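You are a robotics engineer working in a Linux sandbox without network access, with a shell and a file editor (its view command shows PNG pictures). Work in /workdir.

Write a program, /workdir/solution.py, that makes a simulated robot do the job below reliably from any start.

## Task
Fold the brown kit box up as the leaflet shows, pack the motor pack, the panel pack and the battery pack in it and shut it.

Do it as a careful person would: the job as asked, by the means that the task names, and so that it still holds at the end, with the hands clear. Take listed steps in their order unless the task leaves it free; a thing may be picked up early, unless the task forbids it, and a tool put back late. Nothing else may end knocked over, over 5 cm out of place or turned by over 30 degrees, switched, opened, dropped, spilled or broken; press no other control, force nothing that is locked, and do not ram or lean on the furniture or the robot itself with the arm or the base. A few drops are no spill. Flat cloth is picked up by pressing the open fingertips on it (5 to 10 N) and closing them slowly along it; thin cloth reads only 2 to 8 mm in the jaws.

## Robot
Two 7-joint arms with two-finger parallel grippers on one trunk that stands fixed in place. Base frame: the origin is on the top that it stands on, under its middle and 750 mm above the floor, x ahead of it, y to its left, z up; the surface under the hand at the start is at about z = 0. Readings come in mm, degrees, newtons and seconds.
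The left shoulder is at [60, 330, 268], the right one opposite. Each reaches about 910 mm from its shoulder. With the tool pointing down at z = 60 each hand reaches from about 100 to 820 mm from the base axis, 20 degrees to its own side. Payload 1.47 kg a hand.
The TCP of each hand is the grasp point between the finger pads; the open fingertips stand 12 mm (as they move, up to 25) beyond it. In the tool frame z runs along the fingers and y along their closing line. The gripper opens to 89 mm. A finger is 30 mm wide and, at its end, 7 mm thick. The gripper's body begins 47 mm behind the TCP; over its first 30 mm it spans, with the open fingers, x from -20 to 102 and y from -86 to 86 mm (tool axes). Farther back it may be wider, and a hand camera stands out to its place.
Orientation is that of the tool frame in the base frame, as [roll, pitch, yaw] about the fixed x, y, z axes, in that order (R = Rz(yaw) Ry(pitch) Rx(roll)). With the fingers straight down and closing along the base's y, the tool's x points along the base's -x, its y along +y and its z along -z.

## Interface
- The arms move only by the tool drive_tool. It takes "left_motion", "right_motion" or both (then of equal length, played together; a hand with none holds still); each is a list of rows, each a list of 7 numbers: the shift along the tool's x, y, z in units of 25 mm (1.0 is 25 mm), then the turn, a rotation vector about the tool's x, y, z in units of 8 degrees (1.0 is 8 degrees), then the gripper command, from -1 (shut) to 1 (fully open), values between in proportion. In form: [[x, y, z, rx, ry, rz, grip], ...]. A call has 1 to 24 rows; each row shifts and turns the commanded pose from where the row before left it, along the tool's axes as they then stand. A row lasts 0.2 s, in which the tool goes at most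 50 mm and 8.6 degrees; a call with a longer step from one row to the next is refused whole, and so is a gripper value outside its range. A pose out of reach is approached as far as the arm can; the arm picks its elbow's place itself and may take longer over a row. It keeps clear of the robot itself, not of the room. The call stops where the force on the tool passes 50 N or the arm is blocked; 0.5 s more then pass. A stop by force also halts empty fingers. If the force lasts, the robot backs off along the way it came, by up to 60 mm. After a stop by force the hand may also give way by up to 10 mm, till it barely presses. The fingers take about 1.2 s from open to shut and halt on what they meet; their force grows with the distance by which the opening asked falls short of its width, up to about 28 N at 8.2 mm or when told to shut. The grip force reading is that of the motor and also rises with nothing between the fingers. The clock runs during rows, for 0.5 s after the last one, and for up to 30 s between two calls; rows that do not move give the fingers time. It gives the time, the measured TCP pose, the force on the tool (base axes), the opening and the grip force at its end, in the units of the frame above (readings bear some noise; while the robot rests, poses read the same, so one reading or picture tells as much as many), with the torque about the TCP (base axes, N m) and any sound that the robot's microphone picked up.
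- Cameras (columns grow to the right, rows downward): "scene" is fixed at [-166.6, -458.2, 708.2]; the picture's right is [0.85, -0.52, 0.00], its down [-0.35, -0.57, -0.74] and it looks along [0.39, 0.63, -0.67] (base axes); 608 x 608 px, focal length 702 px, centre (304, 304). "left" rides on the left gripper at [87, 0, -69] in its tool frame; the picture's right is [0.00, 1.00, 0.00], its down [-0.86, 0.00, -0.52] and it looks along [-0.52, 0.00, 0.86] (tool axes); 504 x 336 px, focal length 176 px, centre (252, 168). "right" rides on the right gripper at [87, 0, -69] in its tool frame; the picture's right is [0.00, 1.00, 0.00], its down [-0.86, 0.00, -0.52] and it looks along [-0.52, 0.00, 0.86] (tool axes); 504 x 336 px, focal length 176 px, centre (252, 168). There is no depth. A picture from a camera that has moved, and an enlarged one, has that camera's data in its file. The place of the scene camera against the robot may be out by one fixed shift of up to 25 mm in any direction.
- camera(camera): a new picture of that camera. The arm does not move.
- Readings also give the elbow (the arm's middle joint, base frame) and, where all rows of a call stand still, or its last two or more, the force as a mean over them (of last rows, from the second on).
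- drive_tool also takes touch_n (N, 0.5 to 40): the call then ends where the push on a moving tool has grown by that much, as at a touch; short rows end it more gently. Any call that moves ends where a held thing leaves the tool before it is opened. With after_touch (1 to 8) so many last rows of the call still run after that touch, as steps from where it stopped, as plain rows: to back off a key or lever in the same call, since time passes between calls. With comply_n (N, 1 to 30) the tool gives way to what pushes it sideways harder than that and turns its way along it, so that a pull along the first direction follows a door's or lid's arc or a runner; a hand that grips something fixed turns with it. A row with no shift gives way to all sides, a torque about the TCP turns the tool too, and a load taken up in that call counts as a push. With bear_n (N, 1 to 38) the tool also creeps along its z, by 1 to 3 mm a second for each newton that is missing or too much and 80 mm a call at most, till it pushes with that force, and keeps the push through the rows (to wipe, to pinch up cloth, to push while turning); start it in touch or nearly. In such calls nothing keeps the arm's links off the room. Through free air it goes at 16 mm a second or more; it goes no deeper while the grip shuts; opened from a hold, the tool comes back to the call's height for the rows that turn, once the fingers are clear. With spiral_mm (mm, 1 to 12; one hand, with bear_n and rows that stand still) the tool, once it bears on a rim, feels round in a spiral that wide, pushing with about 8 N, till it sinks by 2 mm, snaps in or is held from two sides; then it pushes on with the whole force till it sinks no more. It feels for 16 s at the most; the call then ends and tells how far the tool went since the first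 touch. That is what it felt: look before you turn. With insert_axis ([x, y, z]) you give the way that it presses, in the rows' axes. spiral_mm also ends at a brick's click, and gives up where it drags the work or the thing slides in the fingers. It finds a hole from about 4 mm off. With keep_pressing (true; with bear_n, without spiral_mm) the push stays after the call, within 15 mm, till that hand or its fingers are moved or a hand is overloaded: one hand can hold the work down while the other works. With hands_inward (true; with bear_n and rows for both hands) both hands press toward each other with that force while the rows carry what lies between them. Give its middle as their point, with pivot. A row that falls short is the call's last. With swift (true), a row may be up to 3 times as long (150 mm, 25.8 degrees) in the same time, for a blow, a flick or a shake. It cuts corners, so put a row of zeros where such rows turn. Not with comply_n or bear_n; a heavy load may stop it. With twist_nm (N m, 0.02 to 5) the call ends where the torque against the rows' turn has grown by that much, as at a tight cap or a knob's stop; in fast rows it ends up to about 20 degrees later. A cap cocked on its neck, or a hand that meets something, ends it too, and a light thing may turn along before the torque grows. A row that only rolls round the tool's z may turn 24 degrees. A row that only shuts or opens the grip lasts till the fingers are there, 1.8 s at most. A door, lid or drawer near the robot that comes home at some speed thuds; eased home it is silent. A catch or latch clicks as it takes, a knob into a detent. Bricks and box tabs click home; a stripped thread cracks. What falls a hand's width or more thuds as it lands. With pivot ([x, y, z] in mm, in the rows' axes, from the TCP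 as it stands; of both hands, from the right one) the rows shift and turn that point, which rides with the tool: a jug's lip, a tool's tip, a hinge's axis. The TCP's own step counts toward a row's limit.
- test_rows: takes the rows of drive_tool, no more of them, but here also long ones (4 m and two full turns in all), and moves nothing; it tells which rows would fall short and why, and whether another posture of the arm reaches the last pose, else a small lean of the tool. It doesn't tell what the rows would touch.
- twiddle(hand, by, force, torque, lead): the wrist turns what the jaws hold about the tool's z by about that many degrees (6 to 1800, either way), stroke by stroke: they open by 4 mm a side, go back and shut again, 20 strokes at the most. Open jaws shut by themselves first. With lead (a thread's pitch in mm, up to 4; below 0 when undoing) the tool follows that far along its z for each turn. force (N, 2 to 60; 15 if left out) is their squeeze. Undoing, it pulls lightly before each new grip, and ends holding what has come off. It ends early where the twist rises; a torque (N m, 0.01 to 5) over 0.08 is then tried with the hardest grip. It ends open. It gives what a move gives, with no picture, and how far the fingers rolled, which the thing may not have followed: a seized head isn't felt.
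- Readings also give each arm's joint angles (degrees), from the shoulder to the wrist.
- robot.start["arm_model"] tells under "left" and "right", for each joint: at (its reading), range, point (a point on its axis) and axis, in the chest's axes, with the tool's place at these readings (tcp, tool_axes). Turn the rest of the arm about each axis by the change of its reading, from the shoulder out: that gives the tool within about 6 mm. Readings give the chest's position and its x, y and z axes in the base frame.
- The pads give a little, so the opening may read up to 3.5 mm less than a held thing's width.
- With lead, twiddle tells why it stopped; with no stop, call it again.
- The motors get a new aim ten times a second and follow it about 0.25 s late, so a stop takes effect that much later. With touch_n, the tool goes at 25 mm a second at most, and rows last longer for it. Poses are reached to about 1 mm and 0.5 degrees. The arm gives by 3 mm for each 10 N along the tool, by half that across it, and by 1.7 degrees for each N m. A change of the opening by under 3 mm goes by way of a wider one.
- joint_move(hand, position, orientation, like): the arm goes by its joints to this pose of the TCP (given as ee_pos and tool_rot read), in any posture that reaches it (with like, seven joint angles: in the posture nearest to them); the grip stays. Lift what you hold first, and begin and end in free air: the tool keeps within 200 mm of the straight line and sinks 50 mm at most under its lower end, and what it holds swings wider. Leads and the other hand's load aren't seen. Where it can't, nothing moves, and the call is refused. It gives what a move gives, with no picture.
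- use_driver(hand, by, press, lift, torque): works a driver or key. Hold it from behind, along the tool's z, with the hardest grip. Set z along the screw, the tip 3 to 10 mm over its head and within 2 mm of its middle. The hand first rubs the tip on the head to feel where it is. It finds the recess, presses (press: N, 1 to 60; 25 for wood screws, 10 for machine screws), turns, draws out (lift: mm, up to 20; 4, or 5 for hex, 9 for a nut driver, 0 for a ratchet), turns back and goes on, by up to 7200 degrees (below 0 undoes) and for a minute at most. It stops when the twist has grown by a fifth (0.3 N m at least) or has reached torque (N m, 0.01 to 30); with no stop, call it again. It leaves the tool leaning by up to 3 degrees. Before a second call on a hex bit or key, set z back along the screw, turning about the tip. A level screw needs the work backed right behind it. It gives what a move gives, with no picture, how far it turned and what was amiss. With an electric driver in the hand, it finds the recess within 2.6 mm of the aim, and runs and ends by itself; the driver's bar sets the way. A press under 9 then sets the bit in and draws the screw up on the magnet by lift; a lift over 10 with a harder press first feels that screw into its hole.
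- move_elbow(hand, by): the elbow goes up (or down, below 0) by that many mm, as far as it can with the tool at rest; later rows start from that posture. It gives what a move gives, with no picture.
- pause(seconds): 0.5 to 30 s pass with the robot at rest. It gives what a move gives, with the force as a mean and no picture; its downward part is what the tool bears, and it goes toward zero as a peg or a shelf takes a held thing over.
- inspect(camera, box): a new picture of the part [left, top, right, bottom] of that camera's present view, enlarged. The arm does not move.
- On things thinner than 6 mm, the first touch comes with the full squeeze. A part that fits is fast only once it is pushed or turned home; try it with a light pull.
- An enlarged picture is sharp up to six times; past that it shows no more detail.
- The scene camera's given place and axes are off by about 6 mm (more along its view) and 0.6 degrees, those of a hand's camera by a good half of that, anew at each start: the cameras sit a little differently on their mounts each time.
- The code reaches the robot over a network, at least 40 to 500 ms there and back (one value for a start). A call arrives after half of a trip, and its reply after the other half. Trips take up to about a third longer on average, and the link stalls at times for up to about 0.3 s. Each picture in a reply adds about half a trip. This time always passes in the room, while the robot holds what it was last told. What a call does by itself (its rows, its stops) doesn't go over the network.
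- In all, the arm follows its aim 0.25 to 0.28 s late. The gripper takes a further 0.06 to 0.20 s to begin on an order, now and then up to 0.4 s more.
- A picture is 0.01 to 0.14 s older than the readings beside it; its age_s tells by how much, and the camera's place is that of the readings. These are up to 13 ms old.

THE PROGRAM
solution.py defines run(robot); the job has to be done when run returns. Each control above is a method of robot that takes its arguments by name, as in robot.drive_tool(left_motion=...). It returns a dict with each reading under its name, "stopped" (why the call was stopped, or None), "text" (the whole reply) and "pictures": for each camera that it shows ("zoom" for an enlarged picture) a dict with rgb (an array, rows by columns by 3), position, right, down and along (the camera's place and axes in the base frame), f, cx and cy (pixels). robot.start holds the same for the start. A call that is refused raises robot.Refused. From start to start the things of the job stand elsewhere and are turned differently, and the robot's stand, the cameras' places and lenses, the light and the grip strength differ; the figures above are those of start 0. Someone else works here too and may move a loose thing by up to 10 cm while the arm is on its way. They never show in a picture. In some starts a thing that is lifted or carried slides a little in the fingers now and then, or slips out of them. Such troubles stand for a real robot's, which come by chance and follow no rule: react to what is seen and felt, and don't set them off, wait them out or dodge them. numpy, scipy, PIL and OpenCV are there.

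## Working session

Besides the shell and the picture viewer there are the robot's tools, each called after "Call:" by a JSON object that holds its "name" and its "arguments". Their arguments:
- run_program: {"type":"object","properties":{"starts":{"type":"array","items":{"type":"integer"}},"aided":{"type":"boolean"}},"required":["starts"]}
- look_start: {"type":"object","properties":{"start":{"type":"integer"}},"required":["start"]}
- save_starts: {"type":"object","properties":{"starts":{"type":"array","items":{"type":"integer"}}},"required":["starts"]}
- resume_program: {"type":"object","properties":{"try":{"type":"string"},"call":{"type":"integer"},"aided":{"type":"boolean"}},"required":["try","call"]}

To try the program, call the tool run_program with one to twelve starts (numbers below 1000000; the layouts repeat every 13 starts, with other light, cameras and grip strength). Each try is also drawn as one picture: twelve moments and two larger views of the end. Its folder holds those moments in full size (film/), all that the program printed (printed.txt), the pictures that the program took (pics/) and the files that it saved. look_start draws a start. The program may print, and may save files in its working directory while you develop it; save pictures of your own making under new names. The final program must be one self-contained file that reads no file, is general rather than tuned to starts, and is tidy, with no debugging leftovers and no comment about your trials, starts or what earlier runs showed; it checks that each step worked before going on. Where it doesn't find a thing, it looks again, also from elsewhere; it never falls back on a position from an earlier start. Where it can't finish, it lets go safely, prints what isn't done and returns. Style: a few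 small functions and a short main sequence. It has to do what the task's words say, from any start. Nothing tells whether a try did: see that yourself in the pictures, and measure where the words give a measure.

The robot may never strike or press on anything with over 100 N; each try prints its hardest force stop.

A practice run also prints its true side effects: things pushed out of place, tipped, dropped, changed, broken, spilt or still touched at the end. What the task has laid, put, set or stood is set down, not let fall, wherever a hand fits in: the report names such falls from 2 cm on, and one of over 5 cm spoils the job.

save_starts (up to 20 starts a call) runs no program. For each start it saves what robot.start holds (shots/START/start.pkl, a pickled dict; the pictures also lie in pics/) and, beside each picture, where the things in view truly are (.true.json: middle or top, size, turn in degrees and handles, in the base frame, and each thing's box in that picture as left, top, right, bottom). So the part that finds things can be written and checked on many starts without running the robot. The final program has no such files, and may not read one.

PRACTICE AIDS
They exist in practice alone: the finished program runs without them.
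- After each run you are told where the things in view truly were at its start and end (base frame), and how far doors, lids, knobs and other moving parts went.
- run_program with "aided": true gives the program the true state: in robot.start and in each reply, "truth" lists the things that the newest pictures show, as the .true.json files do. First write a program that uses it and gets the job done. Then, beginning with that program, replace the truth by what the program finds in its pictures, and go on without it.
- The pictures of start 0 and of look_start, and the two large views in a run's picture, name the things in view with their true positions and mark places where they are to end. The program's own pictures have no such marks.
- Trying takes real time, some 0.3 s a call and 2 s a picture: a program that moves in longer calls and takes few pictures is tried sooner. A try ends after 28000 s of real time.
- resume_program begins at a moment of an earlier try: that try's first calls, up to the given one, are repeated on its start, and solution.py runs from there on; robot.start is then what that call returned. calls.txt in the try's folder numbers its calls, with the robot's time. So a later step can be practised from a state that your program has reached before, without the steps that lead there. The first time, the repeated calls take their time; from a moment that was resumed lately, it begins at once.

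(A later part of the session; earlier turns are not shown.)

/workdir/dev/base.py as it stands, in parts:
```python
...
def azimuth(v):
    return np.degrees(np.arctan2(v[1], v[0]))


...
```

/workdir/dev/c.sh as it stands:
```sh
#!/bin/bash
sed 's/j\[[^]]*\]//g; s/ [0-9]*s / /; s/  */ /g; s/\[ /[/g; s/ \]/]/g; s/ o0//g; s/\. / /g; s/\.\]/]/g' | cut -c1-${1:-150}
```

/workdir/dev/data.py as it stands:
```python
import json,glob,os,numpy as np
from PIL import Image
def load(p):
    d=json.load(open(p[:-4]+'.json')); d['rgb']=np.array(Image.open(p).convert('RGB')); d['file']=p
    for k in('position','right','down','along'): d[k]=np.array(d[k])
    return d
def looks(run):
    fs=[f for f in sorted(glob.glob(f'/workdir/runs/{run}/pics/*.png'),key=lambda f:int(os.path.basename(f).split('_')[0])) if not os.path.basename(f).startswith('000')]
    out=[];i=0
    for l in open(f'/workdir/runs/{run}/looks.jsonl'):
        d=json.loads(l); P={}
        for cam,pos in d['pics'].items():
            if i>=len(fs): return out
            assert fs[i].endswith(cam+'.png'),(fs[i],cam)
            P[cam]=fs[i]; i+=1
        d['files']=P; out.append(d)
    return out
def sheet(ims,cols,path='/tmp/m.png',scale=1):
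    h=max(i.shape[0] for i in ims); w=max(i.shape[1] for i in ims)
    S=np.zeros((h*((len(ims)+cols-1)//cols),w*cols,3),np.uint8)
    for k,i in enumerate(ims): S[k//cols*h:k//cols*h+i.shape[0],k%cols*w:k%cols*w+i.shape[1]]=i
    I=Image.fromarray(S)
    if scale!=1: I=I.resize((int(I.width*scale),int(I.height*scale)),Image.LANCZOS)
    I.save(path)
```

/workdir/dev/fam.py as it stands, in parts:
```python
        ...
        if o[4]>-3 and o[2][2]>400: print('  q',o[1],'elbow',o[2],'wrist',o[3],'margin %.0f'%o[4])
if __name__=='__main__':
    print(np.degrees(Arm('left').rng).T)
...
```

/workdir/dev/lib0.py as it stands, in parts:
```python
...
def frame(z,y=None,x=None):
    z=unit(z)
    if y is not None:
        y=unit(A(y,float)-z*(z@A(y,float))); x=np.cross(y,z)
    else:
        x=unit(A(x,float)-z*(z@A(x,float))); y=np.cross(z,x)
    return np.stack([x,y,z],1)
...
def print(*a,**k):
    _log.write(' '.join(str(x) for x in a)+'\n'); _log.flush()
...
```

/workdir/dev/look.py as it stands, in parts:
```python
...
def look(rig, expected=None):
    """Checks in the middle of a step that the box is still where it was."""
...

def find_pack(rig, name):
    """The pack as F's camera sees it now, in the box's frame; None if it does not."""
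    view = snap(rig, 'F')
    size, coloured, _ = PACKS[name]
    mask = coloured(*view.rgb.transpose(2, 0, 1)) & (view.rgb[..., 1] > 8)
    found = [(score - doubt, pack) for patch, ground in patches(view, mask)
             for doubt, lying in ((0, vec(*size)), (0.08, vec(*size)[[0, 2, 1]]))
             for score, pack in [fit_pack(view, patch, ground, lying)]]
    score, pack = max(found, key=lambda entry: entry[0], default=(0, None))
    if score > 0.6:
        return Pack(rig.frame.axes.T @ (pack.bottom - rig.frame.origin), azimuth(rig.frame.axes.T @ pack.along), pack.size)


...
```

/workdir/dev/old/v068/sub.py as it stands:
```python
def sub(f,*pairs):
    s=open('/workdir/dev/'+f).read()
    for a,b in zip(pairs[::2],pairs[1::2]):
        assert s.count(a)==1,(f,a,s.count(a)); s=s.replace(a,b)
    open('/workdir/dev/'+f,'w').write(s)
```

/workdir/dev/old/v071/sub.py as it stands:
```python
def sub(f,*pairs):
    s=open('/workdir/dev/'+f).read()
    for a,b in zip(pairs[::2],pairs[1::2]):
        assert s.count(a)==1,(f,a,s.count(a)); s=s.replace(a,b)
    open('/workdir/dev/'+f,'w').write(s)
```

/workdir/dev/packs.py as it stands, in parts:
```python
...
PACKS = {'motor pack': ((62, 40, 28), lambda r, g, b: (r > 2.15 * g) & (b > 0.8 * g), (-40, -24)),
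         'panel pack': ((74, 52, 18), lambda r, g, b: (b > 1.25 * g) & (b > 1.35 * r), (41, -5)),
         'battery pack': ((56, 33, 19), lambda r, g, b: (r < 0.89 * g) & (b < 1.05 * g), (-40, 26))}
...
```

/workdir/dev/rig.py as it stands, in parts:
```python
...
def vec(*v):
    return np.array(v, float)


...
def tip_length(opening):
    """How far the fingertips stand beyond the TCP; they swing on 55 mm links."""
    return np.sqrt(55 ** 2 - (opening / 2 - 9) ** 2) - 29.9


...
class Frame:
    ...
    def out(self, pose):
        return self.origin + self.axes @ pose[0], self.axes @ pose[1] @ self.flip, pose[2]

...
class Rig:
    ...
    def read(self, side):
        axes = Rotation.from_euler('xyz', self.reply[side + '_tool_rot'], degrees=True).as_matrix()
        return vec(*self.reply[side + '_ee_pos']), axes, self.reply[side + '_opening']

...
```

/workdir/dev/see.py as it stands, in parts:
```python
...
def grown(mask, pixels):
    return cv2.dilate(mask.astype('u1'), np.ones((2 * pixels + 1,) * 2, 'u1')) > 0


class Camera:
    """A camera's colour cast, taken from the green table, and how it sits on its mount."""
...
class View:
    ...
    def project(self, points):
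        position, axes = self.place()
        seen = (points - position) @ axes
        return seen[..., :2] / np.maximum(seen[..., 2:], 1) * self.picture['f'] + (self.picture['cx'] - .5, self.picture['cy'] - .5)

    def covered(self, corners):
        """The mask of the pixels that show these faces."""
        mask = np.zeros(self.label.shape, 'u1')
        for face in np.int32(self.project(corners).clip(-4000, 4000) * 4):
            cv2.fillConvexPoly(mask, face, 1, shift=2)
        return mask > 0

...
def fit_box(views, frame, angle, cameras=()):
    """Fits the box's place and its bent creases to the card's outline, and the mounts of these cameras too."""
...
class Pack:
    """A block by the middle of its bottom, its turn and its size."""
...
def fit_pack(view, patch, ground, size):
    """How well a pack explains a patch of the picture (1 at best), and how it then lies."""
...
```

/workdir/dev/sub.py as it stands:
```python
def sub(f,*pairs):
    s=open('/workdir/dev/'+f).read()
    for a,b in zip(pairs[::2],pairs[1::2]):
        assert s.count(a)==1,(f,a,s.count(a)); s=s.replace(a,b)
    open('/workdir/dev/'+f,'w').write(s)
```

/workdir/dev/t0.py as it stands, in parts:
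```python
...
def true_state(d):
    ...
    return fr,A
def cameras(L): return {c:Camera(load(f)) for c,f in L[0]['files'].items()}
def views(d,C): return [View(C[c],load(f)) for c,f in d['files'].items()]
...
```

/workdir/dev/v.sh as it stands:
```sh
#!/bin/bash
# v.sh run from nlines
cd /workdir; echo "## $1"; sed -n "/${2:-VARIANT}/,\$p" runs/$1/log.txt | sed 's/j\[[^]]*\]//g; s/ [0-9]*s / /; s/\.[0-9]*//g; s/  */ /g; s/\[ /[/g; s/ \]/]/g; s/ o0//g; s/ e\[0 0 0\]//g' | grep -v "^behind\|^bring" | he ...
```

```bash
cd /workdir && cat > dev/t1.py <<'E'
exec(open('/workdir/dev/t0.py').read())
exec(open('/workdir/dev/packs.py').read().split('def fly')[0])
L=looks('073_start106'); C=cameras(L)
for i in (113,114,115,121,122,123):
    v=views(L[i],C)[0]; t=L[i]['truth']['battery pack']; print(t if i==113 else '')
    u=np.int32(v.project(vec(*t['centre'])+Z*9)); 
    w=np.int32(v.project(vec(150,-520,8)+vec(-40,-30,0)))
    size,col,_=PACKS['battery pack']; mask=col(*v.rgb.transpose(2,0,1))&(v.rgb[...,1]>8)
    px=v.rgb[u[1]-6:u[1]+7,u[0]-6:u[0]+7].reshape(-1,3)
    print(i,u,np.percentile(px[:,0]/px[:,1],[10,50,90]).round(2).tolist(),np.percentile(px[:,2]/px[:,1],[10,50,90]).round(2).tolist(),'mask',mask[u[1]-12:u[1]+13,u[0]-12:u[0]+13].sum(),mask.sum(),'wood',(v.rgb[w[1],w[0]]/v.rgb[w[1],w[0],1]).round(2).tolist())
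    m=~grown(~grown(mask,3),3)
    for o in cv2.findContours(m.astype('u1'), cv2.RETR_EXTERNAL, cv2.CHAIN_APPROX_SIMPLE)[0]:
        if cv2.contourArea(o)>60:
            patch = cv2.fillConvexPoly(np.zeros(mask.shape, 'u1'), cv2.convexHull(o), 1) > 0
            g=v.label[grown(patch, 7) & ~grown(patch, 2)]
            print('   ',cv2.boundingRect(o),abs(g).mean().round(2),g.mean().round(2),round(fit_pack(v,patch,8,vec(*size))[0],2))
E
python dev/t1.py
```

```text
Traceback (most recent call last):
  File "/workdir/dev/t1.py", line 5, in <module>
    v=views(L[i],C)[0]; t=L[i]['truth']['battery pack']; print(t if i==113 else '')
      ~~~~~^^^^^^^^
  File "<string>", line 17, in views
KeyError: 'right'
```

```bash
cd /workdir && python - <<'E'
exec(open('dev/sub.py').read())
sub('t0.py',"def cameras(L): return {c:Camera(load(f)) for c,f in L[0]['files'].items()}","def cameras(L): return {c:Camera(load(f)) for d in L[:2] for c,f in d['files'].items()}")
E
python dev/t1.py
```

```text
{'name': 'battery pack', 'centre': [215.0, -489.0, 18.0], 'size': [56.0, 33.0, 19.0], 'yaw': -49.0, 'tilt': 0, 'foot_top_z': [8.0, 27.0]}
113 [393 194] [0.72, 0.95, 1.08] [0.77, 0.87, 1.0] mask 152 183 wood [0.9599999785423279, 1.0, 1.5800000429153442]
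    (380, 185, 31, 18) 0.87 0.76 0.61

114 [184 162] [0.7, 0.95, 1.27] [0.87, 0.93, 1.06] mask 164 509 wood [1.5199999809265137, 1.0, 0.8999999761581421]
    (166, 136, 45, 39) 0.87 0.83 0.8

115 [161 184] [0.67, 0.84, 1.23] [0.83, 0.9, 1.05] mask 267 1113 wood [1.5299999713897705, 1.0, 0.8799999952316284]
    (136, 146, 61, 58) 0.79 0.79 0.85

121 [395 194] [0.76, 0.95, 1.1] [0.77, 0.88, 1.0] mask 148 181 wood [1.5199999809265137, 1.0, 0.8500000238418579]
    (382, 185, 32, 17) 0.89 0.78 0.52

122 [237 138] [0.84, 1.09, 1.26] [0.88, 0.97, 1.06] mask 51 113 wood [1.5199999809265137, 1.0, 0.8799999952316284]
    (232, 121, 16, 21) 0.76 0.42 0.29

123 [329 151] [0.75, 0.98, 1.14] [0.81, 0.91, 1.01] mask 124 130 wood [1.5199999809265137, 1.0, 0.8700000047683716]
    (319, 138, 24, 15) 0.84 0.45 0.15
```

```bash
cd /workdir && for s in 104 105 106 107 108 109 110 111 112 113 114 116; do echo -n "$s: "; dev/v.sh 073_start$s '==== front_wall' 60 | sed '/==== roll_wall/{n;q}' | grep -E "^(state|side in|press|roll|SPOILT|AGAIN|deep|squeezed|loose|lean|locked|hold)" | awk '{printf "%s", $1; for(i=2;i<=NF;i++) if($i~/^(iw|wt)=/|| ($i~/^o[0-9]/ && ($1=="deep"||$1=="roll"))) printf " %s",$i; printf " | "}'; echo; done; dev/v.sh 073_start108 '^press ' 20 | dev/c.sh 170
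```

```text
104: state iw=25 wt=6 | side iw=49 wt=14 | press iw=56 wt=34 | roll o28 o64 iw=70 wt=88 | deep o16 o63 iw=97 wt=74 | squeezed iw=110 wt=70 | loose iw=106 wt=74 | lean iw=94 wt=87 | locked | hold | state iw=91 wt=88 | 
105: state iw=28 wt=4 | side iw=58 wt=13 | press iw=62 wt=28 | roll o28 o64 iw=101 wt=60 | SPOILT iw=80 wt=45 | deep o33 o63 iw=110 wt=38 | squeezed iw=123 wt=50 | loose wt=54 | squeezed wt=59 | loose iw=120 | lean iw=101 wt=80 | locked iw=96 wt=83 | hold | state iw=96 wt=83 | 
106: state iw=25 wt=4 | side iw=44 | press iw=52 wt=38 | roll o28 o63 iw=65 wt=92 | deep o18 o63 iw=92 wt=77 | squeezed iw=110 wt=71 | loose iw=105 wt=74 | lean iw=93 wt=87 | locked | hold | state iw=91 wt=88 | 
107: state iw=23 wt=7 | side iw=42 wt=15 | press iw=47 wt=44 | roll o28 o63 iw=62 wt=95 | deep o17 o63 iw=92 wt=77 | squeezed iw=109 wt=71 | loose iw=102 wt=78 | lean iw=93 wt=88 | locked | hold iw=90 | state iw=90 wt=89 | 
108: state iw=26 wt=6 | side iw=47 | press iw=64 wt=25 | roll o31 o64 iw=123 | deep o15 o63 wt=47 | squeezed wt=57 | loose wt=48 | lean iw=100 wt=80 | locked iw=96 | hold | state iw=96 wt=83 | 
109: state iw=27 wt=3 | side iw=52 wt=13 | press wt=40 | roll o28 o64 iw=68 wt=89 | SPOILT iw=55 wt=75 | deep o17 o63 iw=98 | squeezed iw=109 wt=71 | loose iw=107 | lean iw=93 wt=87 | locked | hold | state iw=91 wt=88 | 
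110: state iw=27 wt=3 | side iw=51 wt=12 | press iw=59 wt=32 | roll o28 o63 iw=84 wt=76 | deep o14 o63 iw=104 wt=70 | squeezed iw=110 | loose | lean iw=96 wt=84 | locked iw=93 | hold | state iw=93 wt=86 | 
111: state iw=23 wt=6 | side iw=50 wt=16 | press iw=56 wt=33 | roll o28 o63 iw=66 wt=91 | deep o17 o63 iw=94 wt=76 | squeezed iw=109 wt=71 | loose iw=102 wt=77 | lean iw=92 wt=88 | locked | hold | state iw=90 wt=89 | 
112: state iw=25 wt=4 | side iw=50 | press iw=58 wt=31 | roll o29 o64 iw=64 wt=91 | SPOILT iw=52 wt=78 | deep o16 o63 iw=100 wt=73 | squeezed iw=109 | loose iw=105 | lean iw=93 wt=87 | locked | hold iw=90 | state iw=90 wt=89 | 
113: state iw=25 wt=6 | side iw=45 wt=14 | press iw=58 wt=32 | roll o30 o64 iw=86 wt=70 | deep o12 o63 iw=108 | squeezed | loose iw=112 wt=65 | lean iw=110 wt=69 | squeezed | loose iw=113 | lean iw=101 wt=80 | locked iw=96 wt=84 | hold | state iw=95 wt=84 | 
114: state iw=23 wt=6 | side iw=41 wt=14 | press iw=44 wt=47 | roll o27 o64 iw=62 wt=96 | deep o21 o64 iw=80 wt=85 | squeezed iw=92 wt=77 | loose | squeezed iw=95 | loose wt=74 | squeezed iw=109 wt=71 | loose iw=97 wt=82 | lean iw=92 wt=88 | locked | hold | state iw=90 wt=89 | 
116: state iw=26 wt=3 | side iw=53 wt=12 | press wt=40 | roll o29 o64 iw=73 wt=85 | deep o16 o64 iw=100 wt=73 | squeezed iw=109 | loose iw=106 | lean iw=94 wt=86 | locked | hold iw=91 wt=88 | state iw=91 wt=89 | 
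## 073_start108
press F[-72 -66 68] e[-1 -0 6] F[-4 -9 14] o66 iw=64 wt=25 box[-1 2 2] -1
 see look True err[0 0] -0 moved [0 6] wt=35/25 iw=53/63
roll N[56 -59 30] F[0 -1 0] o31 F[-70 -70 68] e[-0 2 6] F[0 -1 10] o64 fs=86 iw=123 box[-1 -1 2] 0
 ! 220 stopped in row 1 (right hand): the held thing left the tool
deep N[55 -66 32] e[0 0 -0] F[2 1 -1] o15 F[-72 -70 70] e[-0 -0 -0] F[-3 -1 1] o63 wt=47 box[-1 -2 5] 0 t1
squeezed N[55 -67 34] e[0 -0 -0] F[3 -2 -1] o9 F[-72 -70 71] e[-1 0 0] F[-2 1 2] o63 wt=57 box[-1 0 7] 0 t2
loose N[54 -68 33] F[0 -1 0] o14 F[-71 -71 70] e[-0 -0 -1] F[0 0 0] o62 wt=48 box[0 -2 2] 0 t1
 ! 226 stopped in row 1 (right hand): the held thing left the tool
 ! 227 stopped in row 2 (left hand): the held thing left the tool
 ! 228 heard: click, click
lean F[-67 -66 60] e[3 4 13] F[3 -7 29] o69 iw=100 wt=80 box[2 0 2] 0
 ! 232 stopped in row 1 (right hand): the held thing left the tool
locked fs=89 iw=96 box[1 -2 2] 0
 see look True err[0 0] -0 moved [1 -1] 
hold F[-20 -59 75] e[2 5 10] F[-1 0 20] box[0 0 2] 0
 see look_round True err[0 0] -0 moved [-0 0] fw=90/89 wt=87/83 iw=92/96 fs=90/89 ns=91/90 ffe=90/90 nfe=90/90
==== roll_wall done, calls 254
state fbe=-12 ffe=90 fs=89 fw=89 iw=96 nbe=-13 nfe=90 ns=90 wt=83 box[0 -1 2] 0
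 see look True err[1 3] -0 BIGERR moved [1 2] 
pinched N[97 38 38] F[1 -1 0] o3 box[1 -3 2] 0
```

```bash
cd /workdir && cat > dev/t1.py <<'E'
exec(open('/workdir/dev/t0.py').read())
L=looks('073_start106'); C=cameras(L)
# side view of N's fingers from F's camera? use own camera: finger side face at x=15
v=views(L[115],C)[0]; im=cv2.resize(v.picture['rgb'],None,fx=4,fy=4,interpolation=cv2.INTER_CUBIC)
im=np.clip((im/255.)**.5*255,0,255).astype('u1').copy()
cam=vec(87,0,-69); R=np.array([[0,1,0],[-.86,0,-.52],[-.52,0,.86]])
def px(p):
    s=R@(p-cam); return tuple(np.int32((s[:2]/s[2]*v.picture['f']+(252,168))*4))
o=78; t=tip_length(o)
for h in range(0,70,10):
    for d in (0,7,15,25,35):
        cv2.circle(im,px(vec(15,o/2+d,t-h)),3,(255,0,0) if d in(0,15,35) else (255,255,0),-1)
    cv2.putText(im,str(h),px(vec(15,o/2-12,t-h)),0,.6,(0,255,255),2)
Image.fromarray(im[700:1344,1100:1900]).save('/tmp/m.png')
E
python dev/t1.py
```

```text
(no output)
```

View /tmp/m.png

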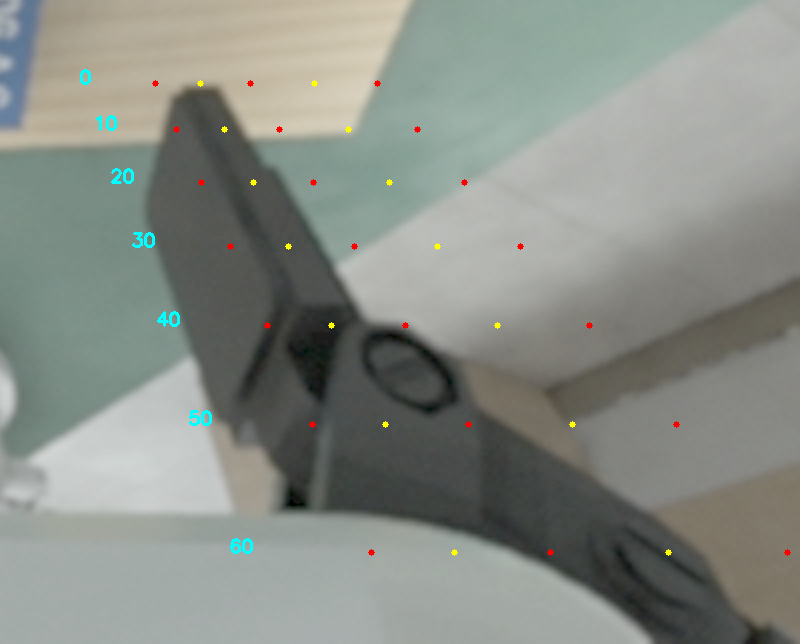

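```bash
cd /workdir && nproc && cat > dev/t2.py <<'E'
exec(open('/workdir/dev/t0.py').read())
import pickle,multiprocessing as mp,os
os.environ['OMP_NUM_THREADS']='1'; cv2.setNumThreads(1)
exec(open('/workdir/dev/packs.py').read().split('def fly')[0])
exec(open('/workdir/dev/look.py').read())
class R: pass
def job(run):
    L=looks(run); C=cameras(L); out=[]; last=None
    try:
        S=[i for i,d in enumerate(L) if d['by'][0]=='survey']; S=[S[0]-2,S[0]-1,*S[:8]]
        V=[v for i in S for v in views(L[i],C)]; fr,A=true_state(L[S[-1]]); fit_box(V,fr,A,[C['left'],C['right']])
    except Exception as e: return out
    for i,d in enumerate(L):
        if not any('find_pack' in b for b in d['by'][:2]): continue
        pos=list(d['pics'].values())[0]
        if last and np.linalg.norm(np.subtract(pos,last))<3: continue
        last=pos; v=views(d,C)[0]; rig=R(); rig.frame,rig.angle=true_state(d)
        globals()['snap']=lambda r,h:v
        t0=time.process_time()
        found=find_packs(rig) if 'find_packs' in globals() else {n:find_pack(rig,n) for n in PACKS}
        dt=time.process_time()-t0
        for n in PACKS:
            t=d['truth'].get(n)
            if not t: continue
            size=vec(*PACKS[n][0]); P=Pack(vec(*t['centre'])-Z*size[2]/2,t['yaw'],size)
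            uv=v.project(P.faces).reshape(-1,2); inside=(uv>0).all() and (uv<(504,300)).all()
            m=v.covered(P.faces); dark=(v.picture['rgb'][m].max(1)<30).mean() if m.any() else 1
            c=rig.frame.axes.T@(vec(*t['centre'])-rig.frame.origin); p=found.get(n)
            e=None if p is None else (*(p.bottom+Z*p.size[2]/2-c),(azimuth(rig.frame.axes@p.along)-t['yaw']+90)%180-90,p.size[2]==size[2])
            out.append(dict(run=run,i=i,n=n,area=int(m.sum()),inside=inside,dark=dark,e=e,inbox=abs(c[:2]).max()<90,tilt=t['tilt'],dt=dt,by=d['by'][1],score=getattr(p,'score',0)))
    return out
if __name__=='__main__':
    runs=[os.path.basename(r) for k in('067','068','070','073') for r in sorted(glob.glob(f'/workdir/runs/{k}_start*'))]
    with mp.Pool(int(os.cpu_count())) as P: O=sum(P.map(job,runs,1),[])
    pickle.dump(O,open('/tmp/o.pkl','wb')); print(len(O),'t',np.mean([o['dt'] for o in O]).round(2))
    for n in PACKS:
        for box in(0,1):
          for lo,hi in((100,300),(300,600),(600,1500),(1500,1e9)):
            S=[o for o in O if o['n']==n and o['inside'] and o['dark']<.15 and lo<=o['area']<hi and o['inbox']==box and not o['tilt']]
            if not S: continue
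            E=np.array([o['e'] for o in S if o['e']]).reshape(-1,5); d=np.hypot(E[:,0],E[:,1])
            print(n[:5],box,lo,len(S),'found',len(E),*(['xy',np.percentile(d,[50,90,100]),'z',np.percentile(E[:,2],[0,50,100]),'yaw',np.percentile(abs(E[:,3]),[50,90,100]),'side',int((E[:,4]==0).sum())] if len(E) else []))
    print('false',[(o['run'][4:],o['i'],o['n'][:3],round(np.hypot(*o['e'][:2]))) for o in O if o['e'] and np.hypot(*o['e'][:2])>30][:25])
E
time OMP_NUM_THREADS=1 OPENBLAS_NUM_THREADS=1 python dev/t2.py
```

```text
2
1764 t 0.2
motor 0 600 48 found 47 xy [ 4.  10.3 12.9] z [0. 0. 1.] yaw [ 3.  13.4 29. ] side 0
motor 0 1500 106 found 106 xy [2.9 5.3 8.2] z [0. 0. 3.] yaw [1. 1. 2.] side 0
motor 1 300 4 found 0
motor 1 600 101 found 97 xy [4.4 6.7 9. ] z [5. 5. 6.] yaw [ 2.  6. 10.] side 0
motor 1 1500 91 found 80 xy [4.1 6.7 8. ] z [5. 5. 7.] yaw [1. 3. 5.] side 0
panel 0 600 78 found 78 xy [ 3.4  9.7 24.2] z [0. 0. 8.] yaw [ 1.   4.3 10. ] side 0
panel 0 1500 225 found 225 xy [ 2.9  5.6 14.6] z [0. 0. 4.] yaw [ 1.  2. 10.] side 0
panel 1 300 1 found 0
panel 1 600 9 found 5 xy [1.8 2.1 2.2] z [5. 5. 5.] yaw [0. 2. 2.] side 0
panel 1 1500 75 found 75 xy [ 3.5  5.6 11.6] z [5. 5. 5.] yaw [1. 2. 2.] side 0
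batte 0 100 1 found 0
batte 0 300 34 found 27 xy [ 2.5 15.1 16.4] z [-0.5 -0.5 -0.5] yaw [ 3. 18. 24.] side 0
batte 0 600 102 found 87 xy [ 4.2  9.4 12.6] z [-0.5 -0.5  2.5] yaw [3.  5.4 8. ] side 0
batte 0 1500 257 found 257 xy [ 2.9  5.8 10.7] z [-0.5 -0.5  3.5] yaw [1.  3.4 9. ] side 0
batte 1 600 14 found 14 xy [3.4 6.6 7.5] z [4.5 4.5 4.5] yaw [1. 2. 2.] side 0
batte 1 1500 19 found 19 xy [4.4 5.8 7.9] z [4.5 4.5 4.5] yaw [1. 2. 2.] side 0
false [('start53', 111, 'pan', 43), ('start75', 117, 'mot', 43), ('start79', 112, 'pan', 44), ('start88', 114, 'mot', 39)]
real	1m8.934s
user	2m14.594s
sys	0m0.445s
```

```bash
cd /workdir; ls; ls dev; wc -l dev/*.py; cat dev/packs.py
```

```text
__pycache__
dev
log.txt
looks.jsonl
pics
runs
shots
solution.py
start0
b.sh
base.py
bx.sh
c.sh
cheat.py
data.py
dbg.py
dbg2.py
e1.py
e2.py
fam.py
fold.py
kin.py
last.sh
lay.py
lg.sh
lib0.py
lid.py
look.py
m.py
main.py
maps.py
mk.sh
old
packs.py
place.py
pp.py
r.py
reach.py
rig.py
s0.py
s1.py
s2.py
s3.py
s4.py
s5.py
s6.py
see.py
sols.py
sub.py
sum.sh
t0.py
t1.py
t2.py
tray.py
u.py
v.sh
x1.py
x2.py
x3.py
x4.py
   250 dev/base.py
    35 dev/cheat.py
    24 dev/data.py
    54 dev/dbg.py
    27 dev/dbg2.py
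    22 dev/e1.py
    23 dev/e2.py
    29 dev/fam.py
    64 dev/fold.py
    24 dev/kin.py
    28 dev/lay.py
    79 dev/lib0.py
   112 dev/lid.py
   117 dev/look.py
    15 dev/m.py
    54 dev/main.py
    30 dev/maps.py
    84 dev/packs.py
    24 dev/place.py
     6 dev/pp.py
     2 dev/r.py
    26 dev/reach.py
   170 dev/rig.py
    34 dev/s0.py
    29 dev/s1.py
    29 dev/s2.py
    59 dev/s3.py
    24 dev/s4.py
    22 dev/s5.py
    40 dev/s6.py
   218 dev/see.py
    18 dev/sols.py
     5 dev/sub.py
    27 dev/t0.py
    14 dev/t1.py
    43 dev/t2.py
   215 dev/tray.py
    16 dev/u.py
    12 dev/x1.py
    21 dev/x2.py
    10 dev/x3.py
    22 dev/x4.py
  2157 total
# size, colour (against a grey table) and place in the box
PACKS = {'motor pack': ((62, 40, 28), lambda r, g, b: (r > 2.15 * g) & (b > 0.8 * g), (-40, -24)),
         'panel pack': ((74, 52, 18), lambda r, g, b: (b > 1.25 * g) & (b > 1.35 * r), (41, -5)),
         'battery pack': ((56, 33, 19), lambda r, g, b: (r < 0.89 * g) & (b < 1.05 * g), (-40, 26))}


def fly(rig, pose):
    """Takes F to a pose; past the front of its own base it goes high and close."""
    def beyond(p):
        return (rig.frame.axes @ (p[0] - arm_base(rig, 'F')))[1] * rig.frame.mirror < 0
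    here = jaws(rig.goal('F'), pose[2])
    if beyond(pose) != beyond(here):
        rig.move(F=[up(here, max(0, 220 - here[0][2]))])
        travel(rig, 'F', jaws(bench(rig, (280, -330, 200), tool(X)), pose[2]))
        travel(rig, 'F', up(pose, max(0, 180 - pose[0][2])))
    travel(rig, 'F', pose)


def grip_for(rig, pack, place):
    """The pose that grips a pack across its width, leaning so far that the arm has room here and at its new place."""
    base = arm_base(rig, 'F')
    along = pack.along * np.sign(pack.along @ (pack.bottom - base))
    lean = next((a for a in range(0, 26, 2) if all(np.hypot(*(point + way * 248 * sin(a) - base)[:2]) > 235
                                                   for point, way in ((pack.bottom, along), (place, X)))), 26)
    low = max(4 + 15 * sin(lean), pack.size[2] - 15)
    return at_tip(pack.bottom + Z * low, turn(Z, azimuth(along)) @ tool(X, lean), pack.size[1]), lean, low


def move_pack(rig, name, place):
    pack = search_pack(rig, name)
    for height in (100, 45, 45, 45):
        grip, lean, low = grip_for(rig, pack, place)
        fly(rig, jaws(up(grip, height), WIDE if height > 50 else pack.size[1] + 26))
        before, pack = pack, find_pack(rig, name)
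        if pack is None:
            raise Failed(f'the {name} is gone')
        if height < 50 and np.linalg.norm(pack.bottom - before.bottom) < 4:
            break
    grip, lean, low = grip_for(rig, pack, place)
    log(name, 'lean', lean)
    rig.move(F=[jaws(up(grip, 28), pack.size[1] + 26)])
    if not rig.move(options={'touch_n': 4}, F=[jaws(grip, pack.size[1] + 26)]):
        raise Failed(f'the fingers landed on something beside the {name}')
    rig.move(F=[jaws(grip, 0)] * 3)
    st(rig, 'gripped', 'F', 1)
    if abs(rig.pose('F')[2] - pack.size[1]) > 5:
        raise Failed(f'the jaws missed the {name}')
    there = jaws(at_tip(place + Z * low, tool(X, lean), pack.size[1]), 0)
    rig.carrying = True
    rig.move(F=[up(rig.goal('F'), max(20, 66 - pack.bottom[2]))])
    fly(rig, up(there, 66 - place[2]))
    look(rig)
    rig.move(F=[up(there, 14)])
    st(rig, 'over', 'F', 1)
    rig.move(options={'touch_n': 3}, F=[up(there, -4)])
    st(rig, 'down', 'F')
    rig.carrying = False
    unpinch(rig, 'F', pack.size[1] + 7, 110)


def clear_the_way(rig):
    """Sets aside any pack that lies where the box is to go for its lid."""
    for name in PACKS:
        pack = find_pack(rig, name)
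        if pack is not None:
            corners = (pack.faces.reshape(-1, 3) @ rig.frame.axes.T + rig.frame.origin - spot(rig, *LID).origin) * vec(1, rig.frame.mirror, 1)
            if ((abs(corners[:, 0]) < 108) & (corners[:, 1] > -81)).any():
                log('in the way', name)
                move_pack(rig, name, free_place(rig))


def pack_box(rig):
    for name, (_, _, place) in PACKS.items():
        if not packed(rig, name):
            move_pack(rig, name, vec(*place, 3))
            if not packed(rig, name):
                raise Failed(f'the {name} does not lie right')


def packed(rig, name):
    pack = find_pack(rig, name)
    return pack is not None and (abs(pack.faces - vec(0, 4, 0)) < vec(94, 68, 50)).all()
```

```bash
cd /workdir; cat dev/see.py dev/look.py
```

```text
def across(*rows):
    """An outline that is the same on both sides of x = 0, from rows of (half width, y)."""
    return [*rows, *[(-x, y) for x, y in rows[::-1]]]


def blank():
    """The panels: what each hangs on, a point of its crease, the way out from there, its flat outline."""
    panels = {'floor': (None, (0, 71.7), -Y, across((96.3, 71.7), (96.3, -71.5))),
              'front wall': ('floor', (0, -71.5), -Y, across((98, -71.5), (98, -119.3))),
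              'wall top': ('front wall', (0, -119.3), -Y, across((95.5, -119.3), (95, -126.3))),
              'inner wall': ('wall top', (0, -126.3), -Y, across((95, -126.3), (92, -172.6))),
              'back wall': (None, (0, 71.7), Y, across((95, 71.7), (95, 119.9))),
              'lid': ('back wall', (0, 119.9), Y, across((92, 119.9), (92, 252.6))),
              'flap': ('lid', (0, 252.6), Y, across((88, 252.6), (76, 293)))}
    for name, side in (('far ', 1), ('near ', -1)):
        for part, parent, crease, out, outline in (
                ('side', 'floor', (96.3, 0), X, [(96.3, -68.5), (145, -68.5), (145, 68.5), (96.3, 68.5)]),
                ('front ear', name + 'side', (0, -68.2), -Y, [(100, -68.2), (143.7, -68.2), (143.7, -108), (134, -127.5), (100, -127.5)]),
                ('back ear', name + 'side', (0, 68.2), Y, [(99, 68.2), (143.7, 68.2), (143.7, 105), (134, 124.7), (99, 124.7)]),
                ('tab', 'inner wall', (0, -172), -Y, [(35, -172), (72, -172), (69, -175.8), (38, -175.8)]),
                ('wing', 'lid', (92, 0), X, [(92, 126), (107, 131.5), (120, 146), (132.3, 171), (132.3, 231.5), (92, 248)])):
            panels[name + part] = parent, np.multiply(crease, (side, 1)), out * (side, 1, 1), np.multiply(outline, (side, 1))
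    return {name: (parent, vec(*crease, 1.5), np.cross(out, Z), np.array([[(*outline[min(i, len(outline) - 1)], z) for i in range(6)] for z in (0, 3)]))
            for name, (parent, crease, out, outline) in panels.items()}


PANELS = blank()
GRID = np.moveaxis(np.mgrid[-100:900:10, -800:800:10, 4:5][..., 0], 0, 2).astype(float)
CUBE = np.array([[np.roll((a, b, c), k) for a, b in ((-1, -1), (1, -1), (1, 1), (-1, 1))] for k in range(3) for c in (-1, 1)]) / 2


def faces(frame, angle):
    """The corners of both faces of every panel in the base frame, with the creases at these angles."""
    placed, corners = {None: (frame.axes, frame.origin)}, []
    swings = Rotation.from_rotvec([axis * angle[name] for name, (_, _, axis, _) in PANELS.items()], degrees=True).as_matrix()
    for swing, (name, (parent, crease, _, flat)) in zip(swings, PANELS.items()):
        axes, origin = placed[parent]
        placed[name] = axes @ swing, origin + axes @ (crease - swing @ crease)
        corners += [*(flat @ placed[name][0].T + placed[name][1])]
    return np.array(corners)


def outside(corners, rays):
    """By what angle each ray from the origin misses the convex faces; below 0 where it hits one."""
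    fences = np.cross(corners, np.roll(corners, 1, 1))
    fences *= -np.sign(np.einsum('fki,fi->f', fences, corners.mean(1)))[:, None, None]
    size = np.linalg.norm(fences, axis=2, keepdims=True)
    fences = np.where(size > 1e-6, fences, fences[:, :1]) / np.where(size > 1e-6, size, size[:, :1])
    return (fences.astype('f4') @ rays.T).max(1).min(0)


def grown(mask, pixels):
    return cv2.dilate(mask.astype('u1'), np.ones((2 * pixels + 1,) * 2, 'u1')) > 0


class Camera:
    """A camera's colour cast, taken from the green table, and how it sits on its mount."""

    def __init__(self, picture):
        rgb = picture['rgb'].reshape(-1, 3) + 1.0
        r, b = (rgb[:, ::2] / rgb[:, 1:2]).T
        self.green = np.median((rgb / rgb[:, 1:2])[(r > .6) & (r < .86) & (b > .7) & (b < 1) & (rgb[:, 1] > 50)], 0)
        self.mount = np.zeros(6)


class View:
    """A picture, labelled card (1) or table (-1), with the rays along the line between the two."""

    def __init__(self, camera, picture):
        self.camera, self.picture = camera, picture
        self.rgb = cv2.GaussianBlur(picture['rgb'].astype('f4'), (0, 0), 0.6) / camera.green.astype('f4') + 1
        r, g, b = self.rgb.transpose(2, 0, 1)
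        card = (r - b > .48 * g) & (r > 1.42 * g) & (r < 2.1 * g) & (b > .5 * g) & (g > 20)
        table = (abs(r - g) < .13 * g) & (abs(b - g) < .13 * g) & (g > 28)
        self.label = card.astype('f4') - table
        self.rim = self.contour(r - g, grown(card, 2) & grown(table, 2))

    def contour(self, signal, where):
        """The rays where a signal falls to half of its strength nearby."""
        level, points = signal - cv2.dilate(signal, np.ones((5, 5), 'u1')) / 2, []
        for step in ((0, 1), (1, 0)):
            beside = np.roll(level, np.negative(step), (0, 1))
            crossed = where & (level * beside < 0)
            points += [np.argwhere(crossed) + np.outer(level[crossed] / (level - beside)[crossed], step)]
        return self.rays(np.concatenate(points)[:, ::-1])

    def rays(self, pixels):
        picture = self.picture
        rays = np.c_[pixels + 0.5 - (picture['cx'], picture['cy']), np.full(len(pixels), picture['f'])]
        return (rays / np.linalg.norm(rays, axis=1, keepdims=True)).astype('f4')

    def place(self):
        axes = np.stack([self.picture[name] for name in ('right', 'down', 'along')], 1)
        mount = self.camera.mount
        return self.picture['position'] + axes @ mount[:3], axes @ Rotation.from_rotvec(mount[3:], degrees=True).as_matrix()

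    def miss(self, corners, rays):
        """By about how many pixels the rays miss these faces."""
        position, axes = self.place()
        return outside((corners - position) @ axes, rays) * self.picture['f']

    def project(self, points):
        position, axes = self.place()
        seen = (points - position) @ axes
        return seen[..., :2] / np.maximum(seen[..., 2:], 1) * self.picture['f'] + (self.picture['cx'] - .5, self.picture['cy'] - .5)

    def covered(self, corners):
        """The mask of the pixels that show these faces."""
        mask = np.zeros(self.label.shape, 'u1')
        for face in np.int32(self.project(corners).clip(-4000, 4000) * 4):
            cv2.fillConvexPoly(mask, face, 1, shift=2)
        return mask > 0

    def where(self, mask):
        """Which points of the table's grid lie under this mask."""
        return cv2.remap(mask.astype('u1'), self.project(GRID).astype('f4'), None, cv2.INTER_NEAREST) > 0

    def ignore(self, points):
        """Takes the card's label off these points."""
        mask = np.zeros(self.label.shape, 'u1')
        for point in np.int32(self.project(points).clip(-99, 999)):
            cv2.circle(mask, point, 11, 1, -1)
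        self.label[(mask > 0) & (self.label > 0)] = 0


def climb(score, state, steps):
    """Changes the state in ever smaller steps for as long as its score grows."""
    best = score(state)
    for scale in (16, 8, 4, 2, 1):
        before = None
        while before != best:
            before = best
            for step in (*np.diag(steps), *-np.diag(steps)):
                while (value := score(state + scale * step)) > best:
                    best, state = value, state + scale * step
    return best, state


def settle(misses, spread, scales=(4, 1.5, 0.6)):
    """The changes, each expected within its spread, that bring most of the misses to zero."""
    change, spread = np.zeros(len(spread)), np.array(spread, float)
    for scale in np.repeat(scales, 3):
        now = misses(change * spread)
        slopes = np.stack([misses((change + step) * spread) - now for step in np.diag(np.minimum(.1, .3 / spread))], 1) / np.minimum(.1, .3 / spread)
        weighted = slopes.T / (1 + (now / scale) ** 2) ** 2 / 4
        change -= np.linalg.solve(weighted @ slopes + np.eye(len(spread)), weighted @ now + change)
    return change * spread


def fit_box(views, frame, angle, cameras=()):
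    """Fits the box's place and its bent creases to the card's outline, and the mounts of these cameras too."""
    bent = [name for name in angle if angle[name]]
    mounts = [camera.mount for camera in cameras]
    rims = [view.rim[abs(view.miss(faces(frame, angle), view.rim)) < 15] for view in views]

    def changed(by):
        for camera, mount, more in zip(cameras, mounts, by[3 + len(bent):].reshape(-1, 6)):
            camera.mount = mount + more
        return (Frame(*(frame.origin[:2] + by[:2]), frame.yaw + by[2], frame.mirror),
                {**angle, **{name: angle[name] + more for name, more in zip(bent, by[3:])}})

    def misses(by):
        corners = faces(*changed(by))
        return np.concatenate([view.miss(corners, rim) for view, rim in zip(views, rims)])
    return changed(settle(misses, [20, 20, 10] + [2 if name == 'floor' else 5 for name in bent] + [4, 4, 4, .4, .4, .4] * len(cameras)))


def search_box(views, frames, angle, expected):
    """The place, and the angles of the expected creases, at which the box covers most card and least table."""
    def unpack(state):
        return Frame(*state[:3], frames[0].mirror), {**angle, **dict(zip(expected, state[3:]))}

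    def score(state):
        corners = faces(*unpack(state))
        odd = abs(state[3:] - list(expected.values())).sum() + 100 * np.maximum(0, abs(state[3:] - 50) - 65).sum()
        moved = min(35, np.linalg.norm(state[:2] - frames[0].origin[:2]))
        return sum(view.label[view.covered(corners)].sum() for view in views) - 1.5 * odd - 10 * moved
    guesses = [angle, expected] + [{**angle, 'lid': lid} for lid in (0, 25) if angle['lid'] > 30]
    starts = {(*frame.origin[:2], frame.yaw, *[guess[name] for name in expected]) for frame in frames for guess in guesses}
    return unpack(max((climb(score, vec(*start), [2, 2, 1] + [2] * len(expected)) for start in starts), key=lambda found: found[0])[1])


class Pack:
    """A block by the middle of its bottom, its turn and its size."""

    def __init__(self, bottom, yaw, size):
        self.bottom, self.along, self.size = bottom, turn(Z, yaw) @ X, size
        self.faces = bottom + (CUBE + Z / 2) * size @ turn(Z, yaw).T


def patches(view, mask):
    """The patches of a mask, lettering filled in, that lie on table or on card or wood, and that ground's height."""
    mask = ~grown(~grown(mask, 3), 3)
    for outline in cv2.findContours(mask.astype('u1'), cv2.RETR_EXTERNAL, cv2.CHAIN_APPROX_SIMPLE)[0]:
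        if cv2.contourArea(outline) > 60:
            patch = cv2.fillConvexPoly(np.zeros(mask.shape, 'u1'), cv2.convexHull(outline), 1) > 0
            ground = view.label[grown(patch, 7) & ~grown(patch, 2)]
            if abs(ground).mean() > 0.4:
                yield patch, 8 * (ground.mean() > -0.3)


def fit_pack(view, patch, ground, size):
    """How well a pack explains a patch of the picture (1 at best), and how it then lies."""
    position, axes = view.place()
    ray = axes @ view.rays(np.argwhere(patch).mean(0)[None, ::-1])[0]
    ray /= min(ray[2], -0.1)
    start = position + ray * (ground + size[2] / 2 - position[2]) - Z * size[2] / 2
    label = np.where(patch, 1, np.interp(view.label, [-1, 0, 1], [-0.4, -0.2, -1])) / patch.sum()

    def placed(state):
        return Pack(start + vec(*state[:2], 0) + ray * abs(state[2]), state[3], size)

    def score(state):
        return label[view.covered(placed(state).faces)].sum() - abs(state[2]) / 250
    best, state = max((climb(score, vec(0, 0, 0, yaw), [.5, .5, 1, 1]) for yaw in (0, 60, 120)), key=lambda found: found[0])
    return best, placed(state)


def snap(rig, hand):
    side = rig.side[hand]
    picture = rig.robot.camera(camera=side)['pictures'][side]
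    if side not in rig.cameras:
        rig.cameras[side] = Camera(picture)
    return View(rig.cameras[side], picture)


def recognise(rig, views, frames, expected):
    """Finds the box, starting from these places, and measures the expected creases. False if it is not there."""
    for view in views:
        view.ignore(rig.clutter)
    frame, angle = fit_box(views, *search_box(views, frames, rig.angle, expected))
    shown = np.concatenate([view.label[view.covered(faces(frame, angle))] for view in views])
    if (shown > 0).sum() < 3000 + 8 * (shown < 0).sum():
        return False
    rig.frame = frame
    rig.angle.update({name: angle[name] for name in expected})
    return True


def look(rig, expected=None):
    """Checks in the middle of a step that the box is still where it was."""
    frame, angle = rig.frame, dict(rig.angle)
    found = recognise(rig, [snap(rig, hand) for hand in 'NF'], [frame], expected or {})
    if not found or np.linalg.norm(rig.frame.origin - frame.origin) > 15 or abs(rig.frame.yaw - frame.yaw) > 6:
        rig.frame, rig.angle = frame, angle
        raise Failed('the box is not where it was')


def look_round(rig, expected=None):
    """Takes the hands home and finds the box, if need be from further places."""
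    if not attempt(rig, go_home):
        go_home(rig)
    old = rig.frame
    frames = [Frame(*(old.origin + way * 70)[:2], old.yaw, old.mirror) for way in (0 * X, X, -X, Y, -Y)]
    views, expected = [snap(rig, hand) for hand in 'NF'], expected or {}
    if {**rig.angle, **expected}['back wall'] > 18:
        expected = {name: expected.get(name, rig.angle[name]) for name in ('back wall', 'lid', 'flap')}
        travel(rig, 'F', bench(rig, (235, 20, 220), tool(X), WIDE))
        views.append(snap(rig, 'F'))
        go_home(rig)
    if recognise(rig, views, frames, expected):
        return
    for point, spin in (((200, 0, 280), 70), ((250, -150, 280), 30)):
        travel(rig, 'F', bench(rig, point, tool(X, spin=spin), WIDE))
        views.append(snap(rig, 'F'))
        if recognise(rig, views, frames, {**rig.angle, **expected}):
            return go_home(rig)
    raise Failed('the box is not to be seen')


def find_blank(rig):
    """Finds the flat blank; the hand at its lid's end is N from here on."""
    rig.move(**{hand: [up(rig.goal(hand), max(1, 350 - rig.goal(hand)[0][2]))] for hand in 'NF'})
    views, frames = [], [Frame(150, y, yaw) for y in (0, -200, 200) for yaw in range(0, 360, 60)]
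    for spin in (0, 30, -30):
        for hand, mirror in (('N', 1), ('F', -1)):
            rig.swing(hand, Frame(mirror=mirror).out(at_tip(vec(*PARK), tool(X, spin=spin), WIDE)), PARK_JOINTS)
        views += [snap(rig, hand) for hand in 'NF']
        if recognise(rig, views, frames, {}):
            mirror = 1 if cos(rig.frame.yaw) > 0 else -1
            rig.frame = Frame(*rig.frame.origin[:2], wrap(rig.frame.yaw + 90 - 90 * mirror), mirror)
            rig.side = dict(zip('NF', ('left', 'right')[::mirror]))
            return look_round(rig)
    raise Failed('the blank is not to be seen')


def survey(rig):
    """Shows each hand camera the blank from three sides: that tells how it sits, and what else is brown."""
    views = [snap(rig, hand) for hand in 'NF']
    for hand, point, spins in (('F', (190, 30, 170), (90, 10, -70)), ('N', (250, 210, 190), (70, -10, -90))):
        for spin in spins:
            travel(rig, hand, bench(rig, point, tool(X, spin=spin), WIDE))
            views.append(snap(rig, hand))
        make_room(rig)
    look(rig)
    rig.frame, _ = fit_box(views, rig.frame, rig.angle, rig.cameras.values())
    corners = faces(rig.frame, rig.angle)
    rig.clutter = GRID[np.any([view.where((view.label > 0) & ~grown(view.covered(corners), 8)) for view in views], 0)]


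def find_pack(rig, name):
    """The pack as F's camera sees it now, in the box's frame; None if it does not."""
    view = snap(rig, 'F')
    size, coloured, _ = PACKS[name]
    mask = coloured(*view.rgb.transpose(2, 0, 1)) & (view.rgb[..., 1] > 8)
    found = [(score - doubt, pack) for patch, ground in patches(view, mask)
             for doubt, lying in ((0, vec(*size)), (0.08, vec(*size)[[0, 2, 1]]))
             for score, pack in [fit_pack(view, patch, ground, lying)]]
    score, pack = max(found, key=lambda entry: entry[0], default=(0, None))
    if score > 0.6:
        return Pack(rig.frame.axes.T @ (pack.bottom - rig.frame.origin), azimuth(rig.frame.axes.T @ pack.along), pack.size)


def search_pack(rig, name):
    pack = find_pack(rig, name)
    for point, spin in (((250, -170, 220), 20), ((210, -520, 220), -50), ((280, -330, 260), 0), ((170, 40, 260), 60)):
        if pack is None:
            fly(rig, bench(rig, point, tool(X, spin=spin), WIDE))
            pack = find_pack(rig, name)
    if pack is None:
        raise Failed(f'the {name} is not to be seen')
    return pack


def free_place(rig):
    """The spot in front of F's base with the most bare table round it."""
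    fly(rig, bench(rig, (290, -300, 260), tool(X), WIDE))
    view = snap(rig, 'F')
    taken = GRID[~view.where(view.label < 0)] * (1, rig.frame.mirror, 0)
    room, point = max((np.linalg.norm(taken - (x, y, 0), axis=1).min(), (x, y, 0)) for x in range(210, 320, 10) for y in range(-390, -200, 10))
    if room < 45:
        raise Failed('there is no room to set a pack aside')
    return bench(rig, point, tool(X))[0] * (1, 1, 0)
```

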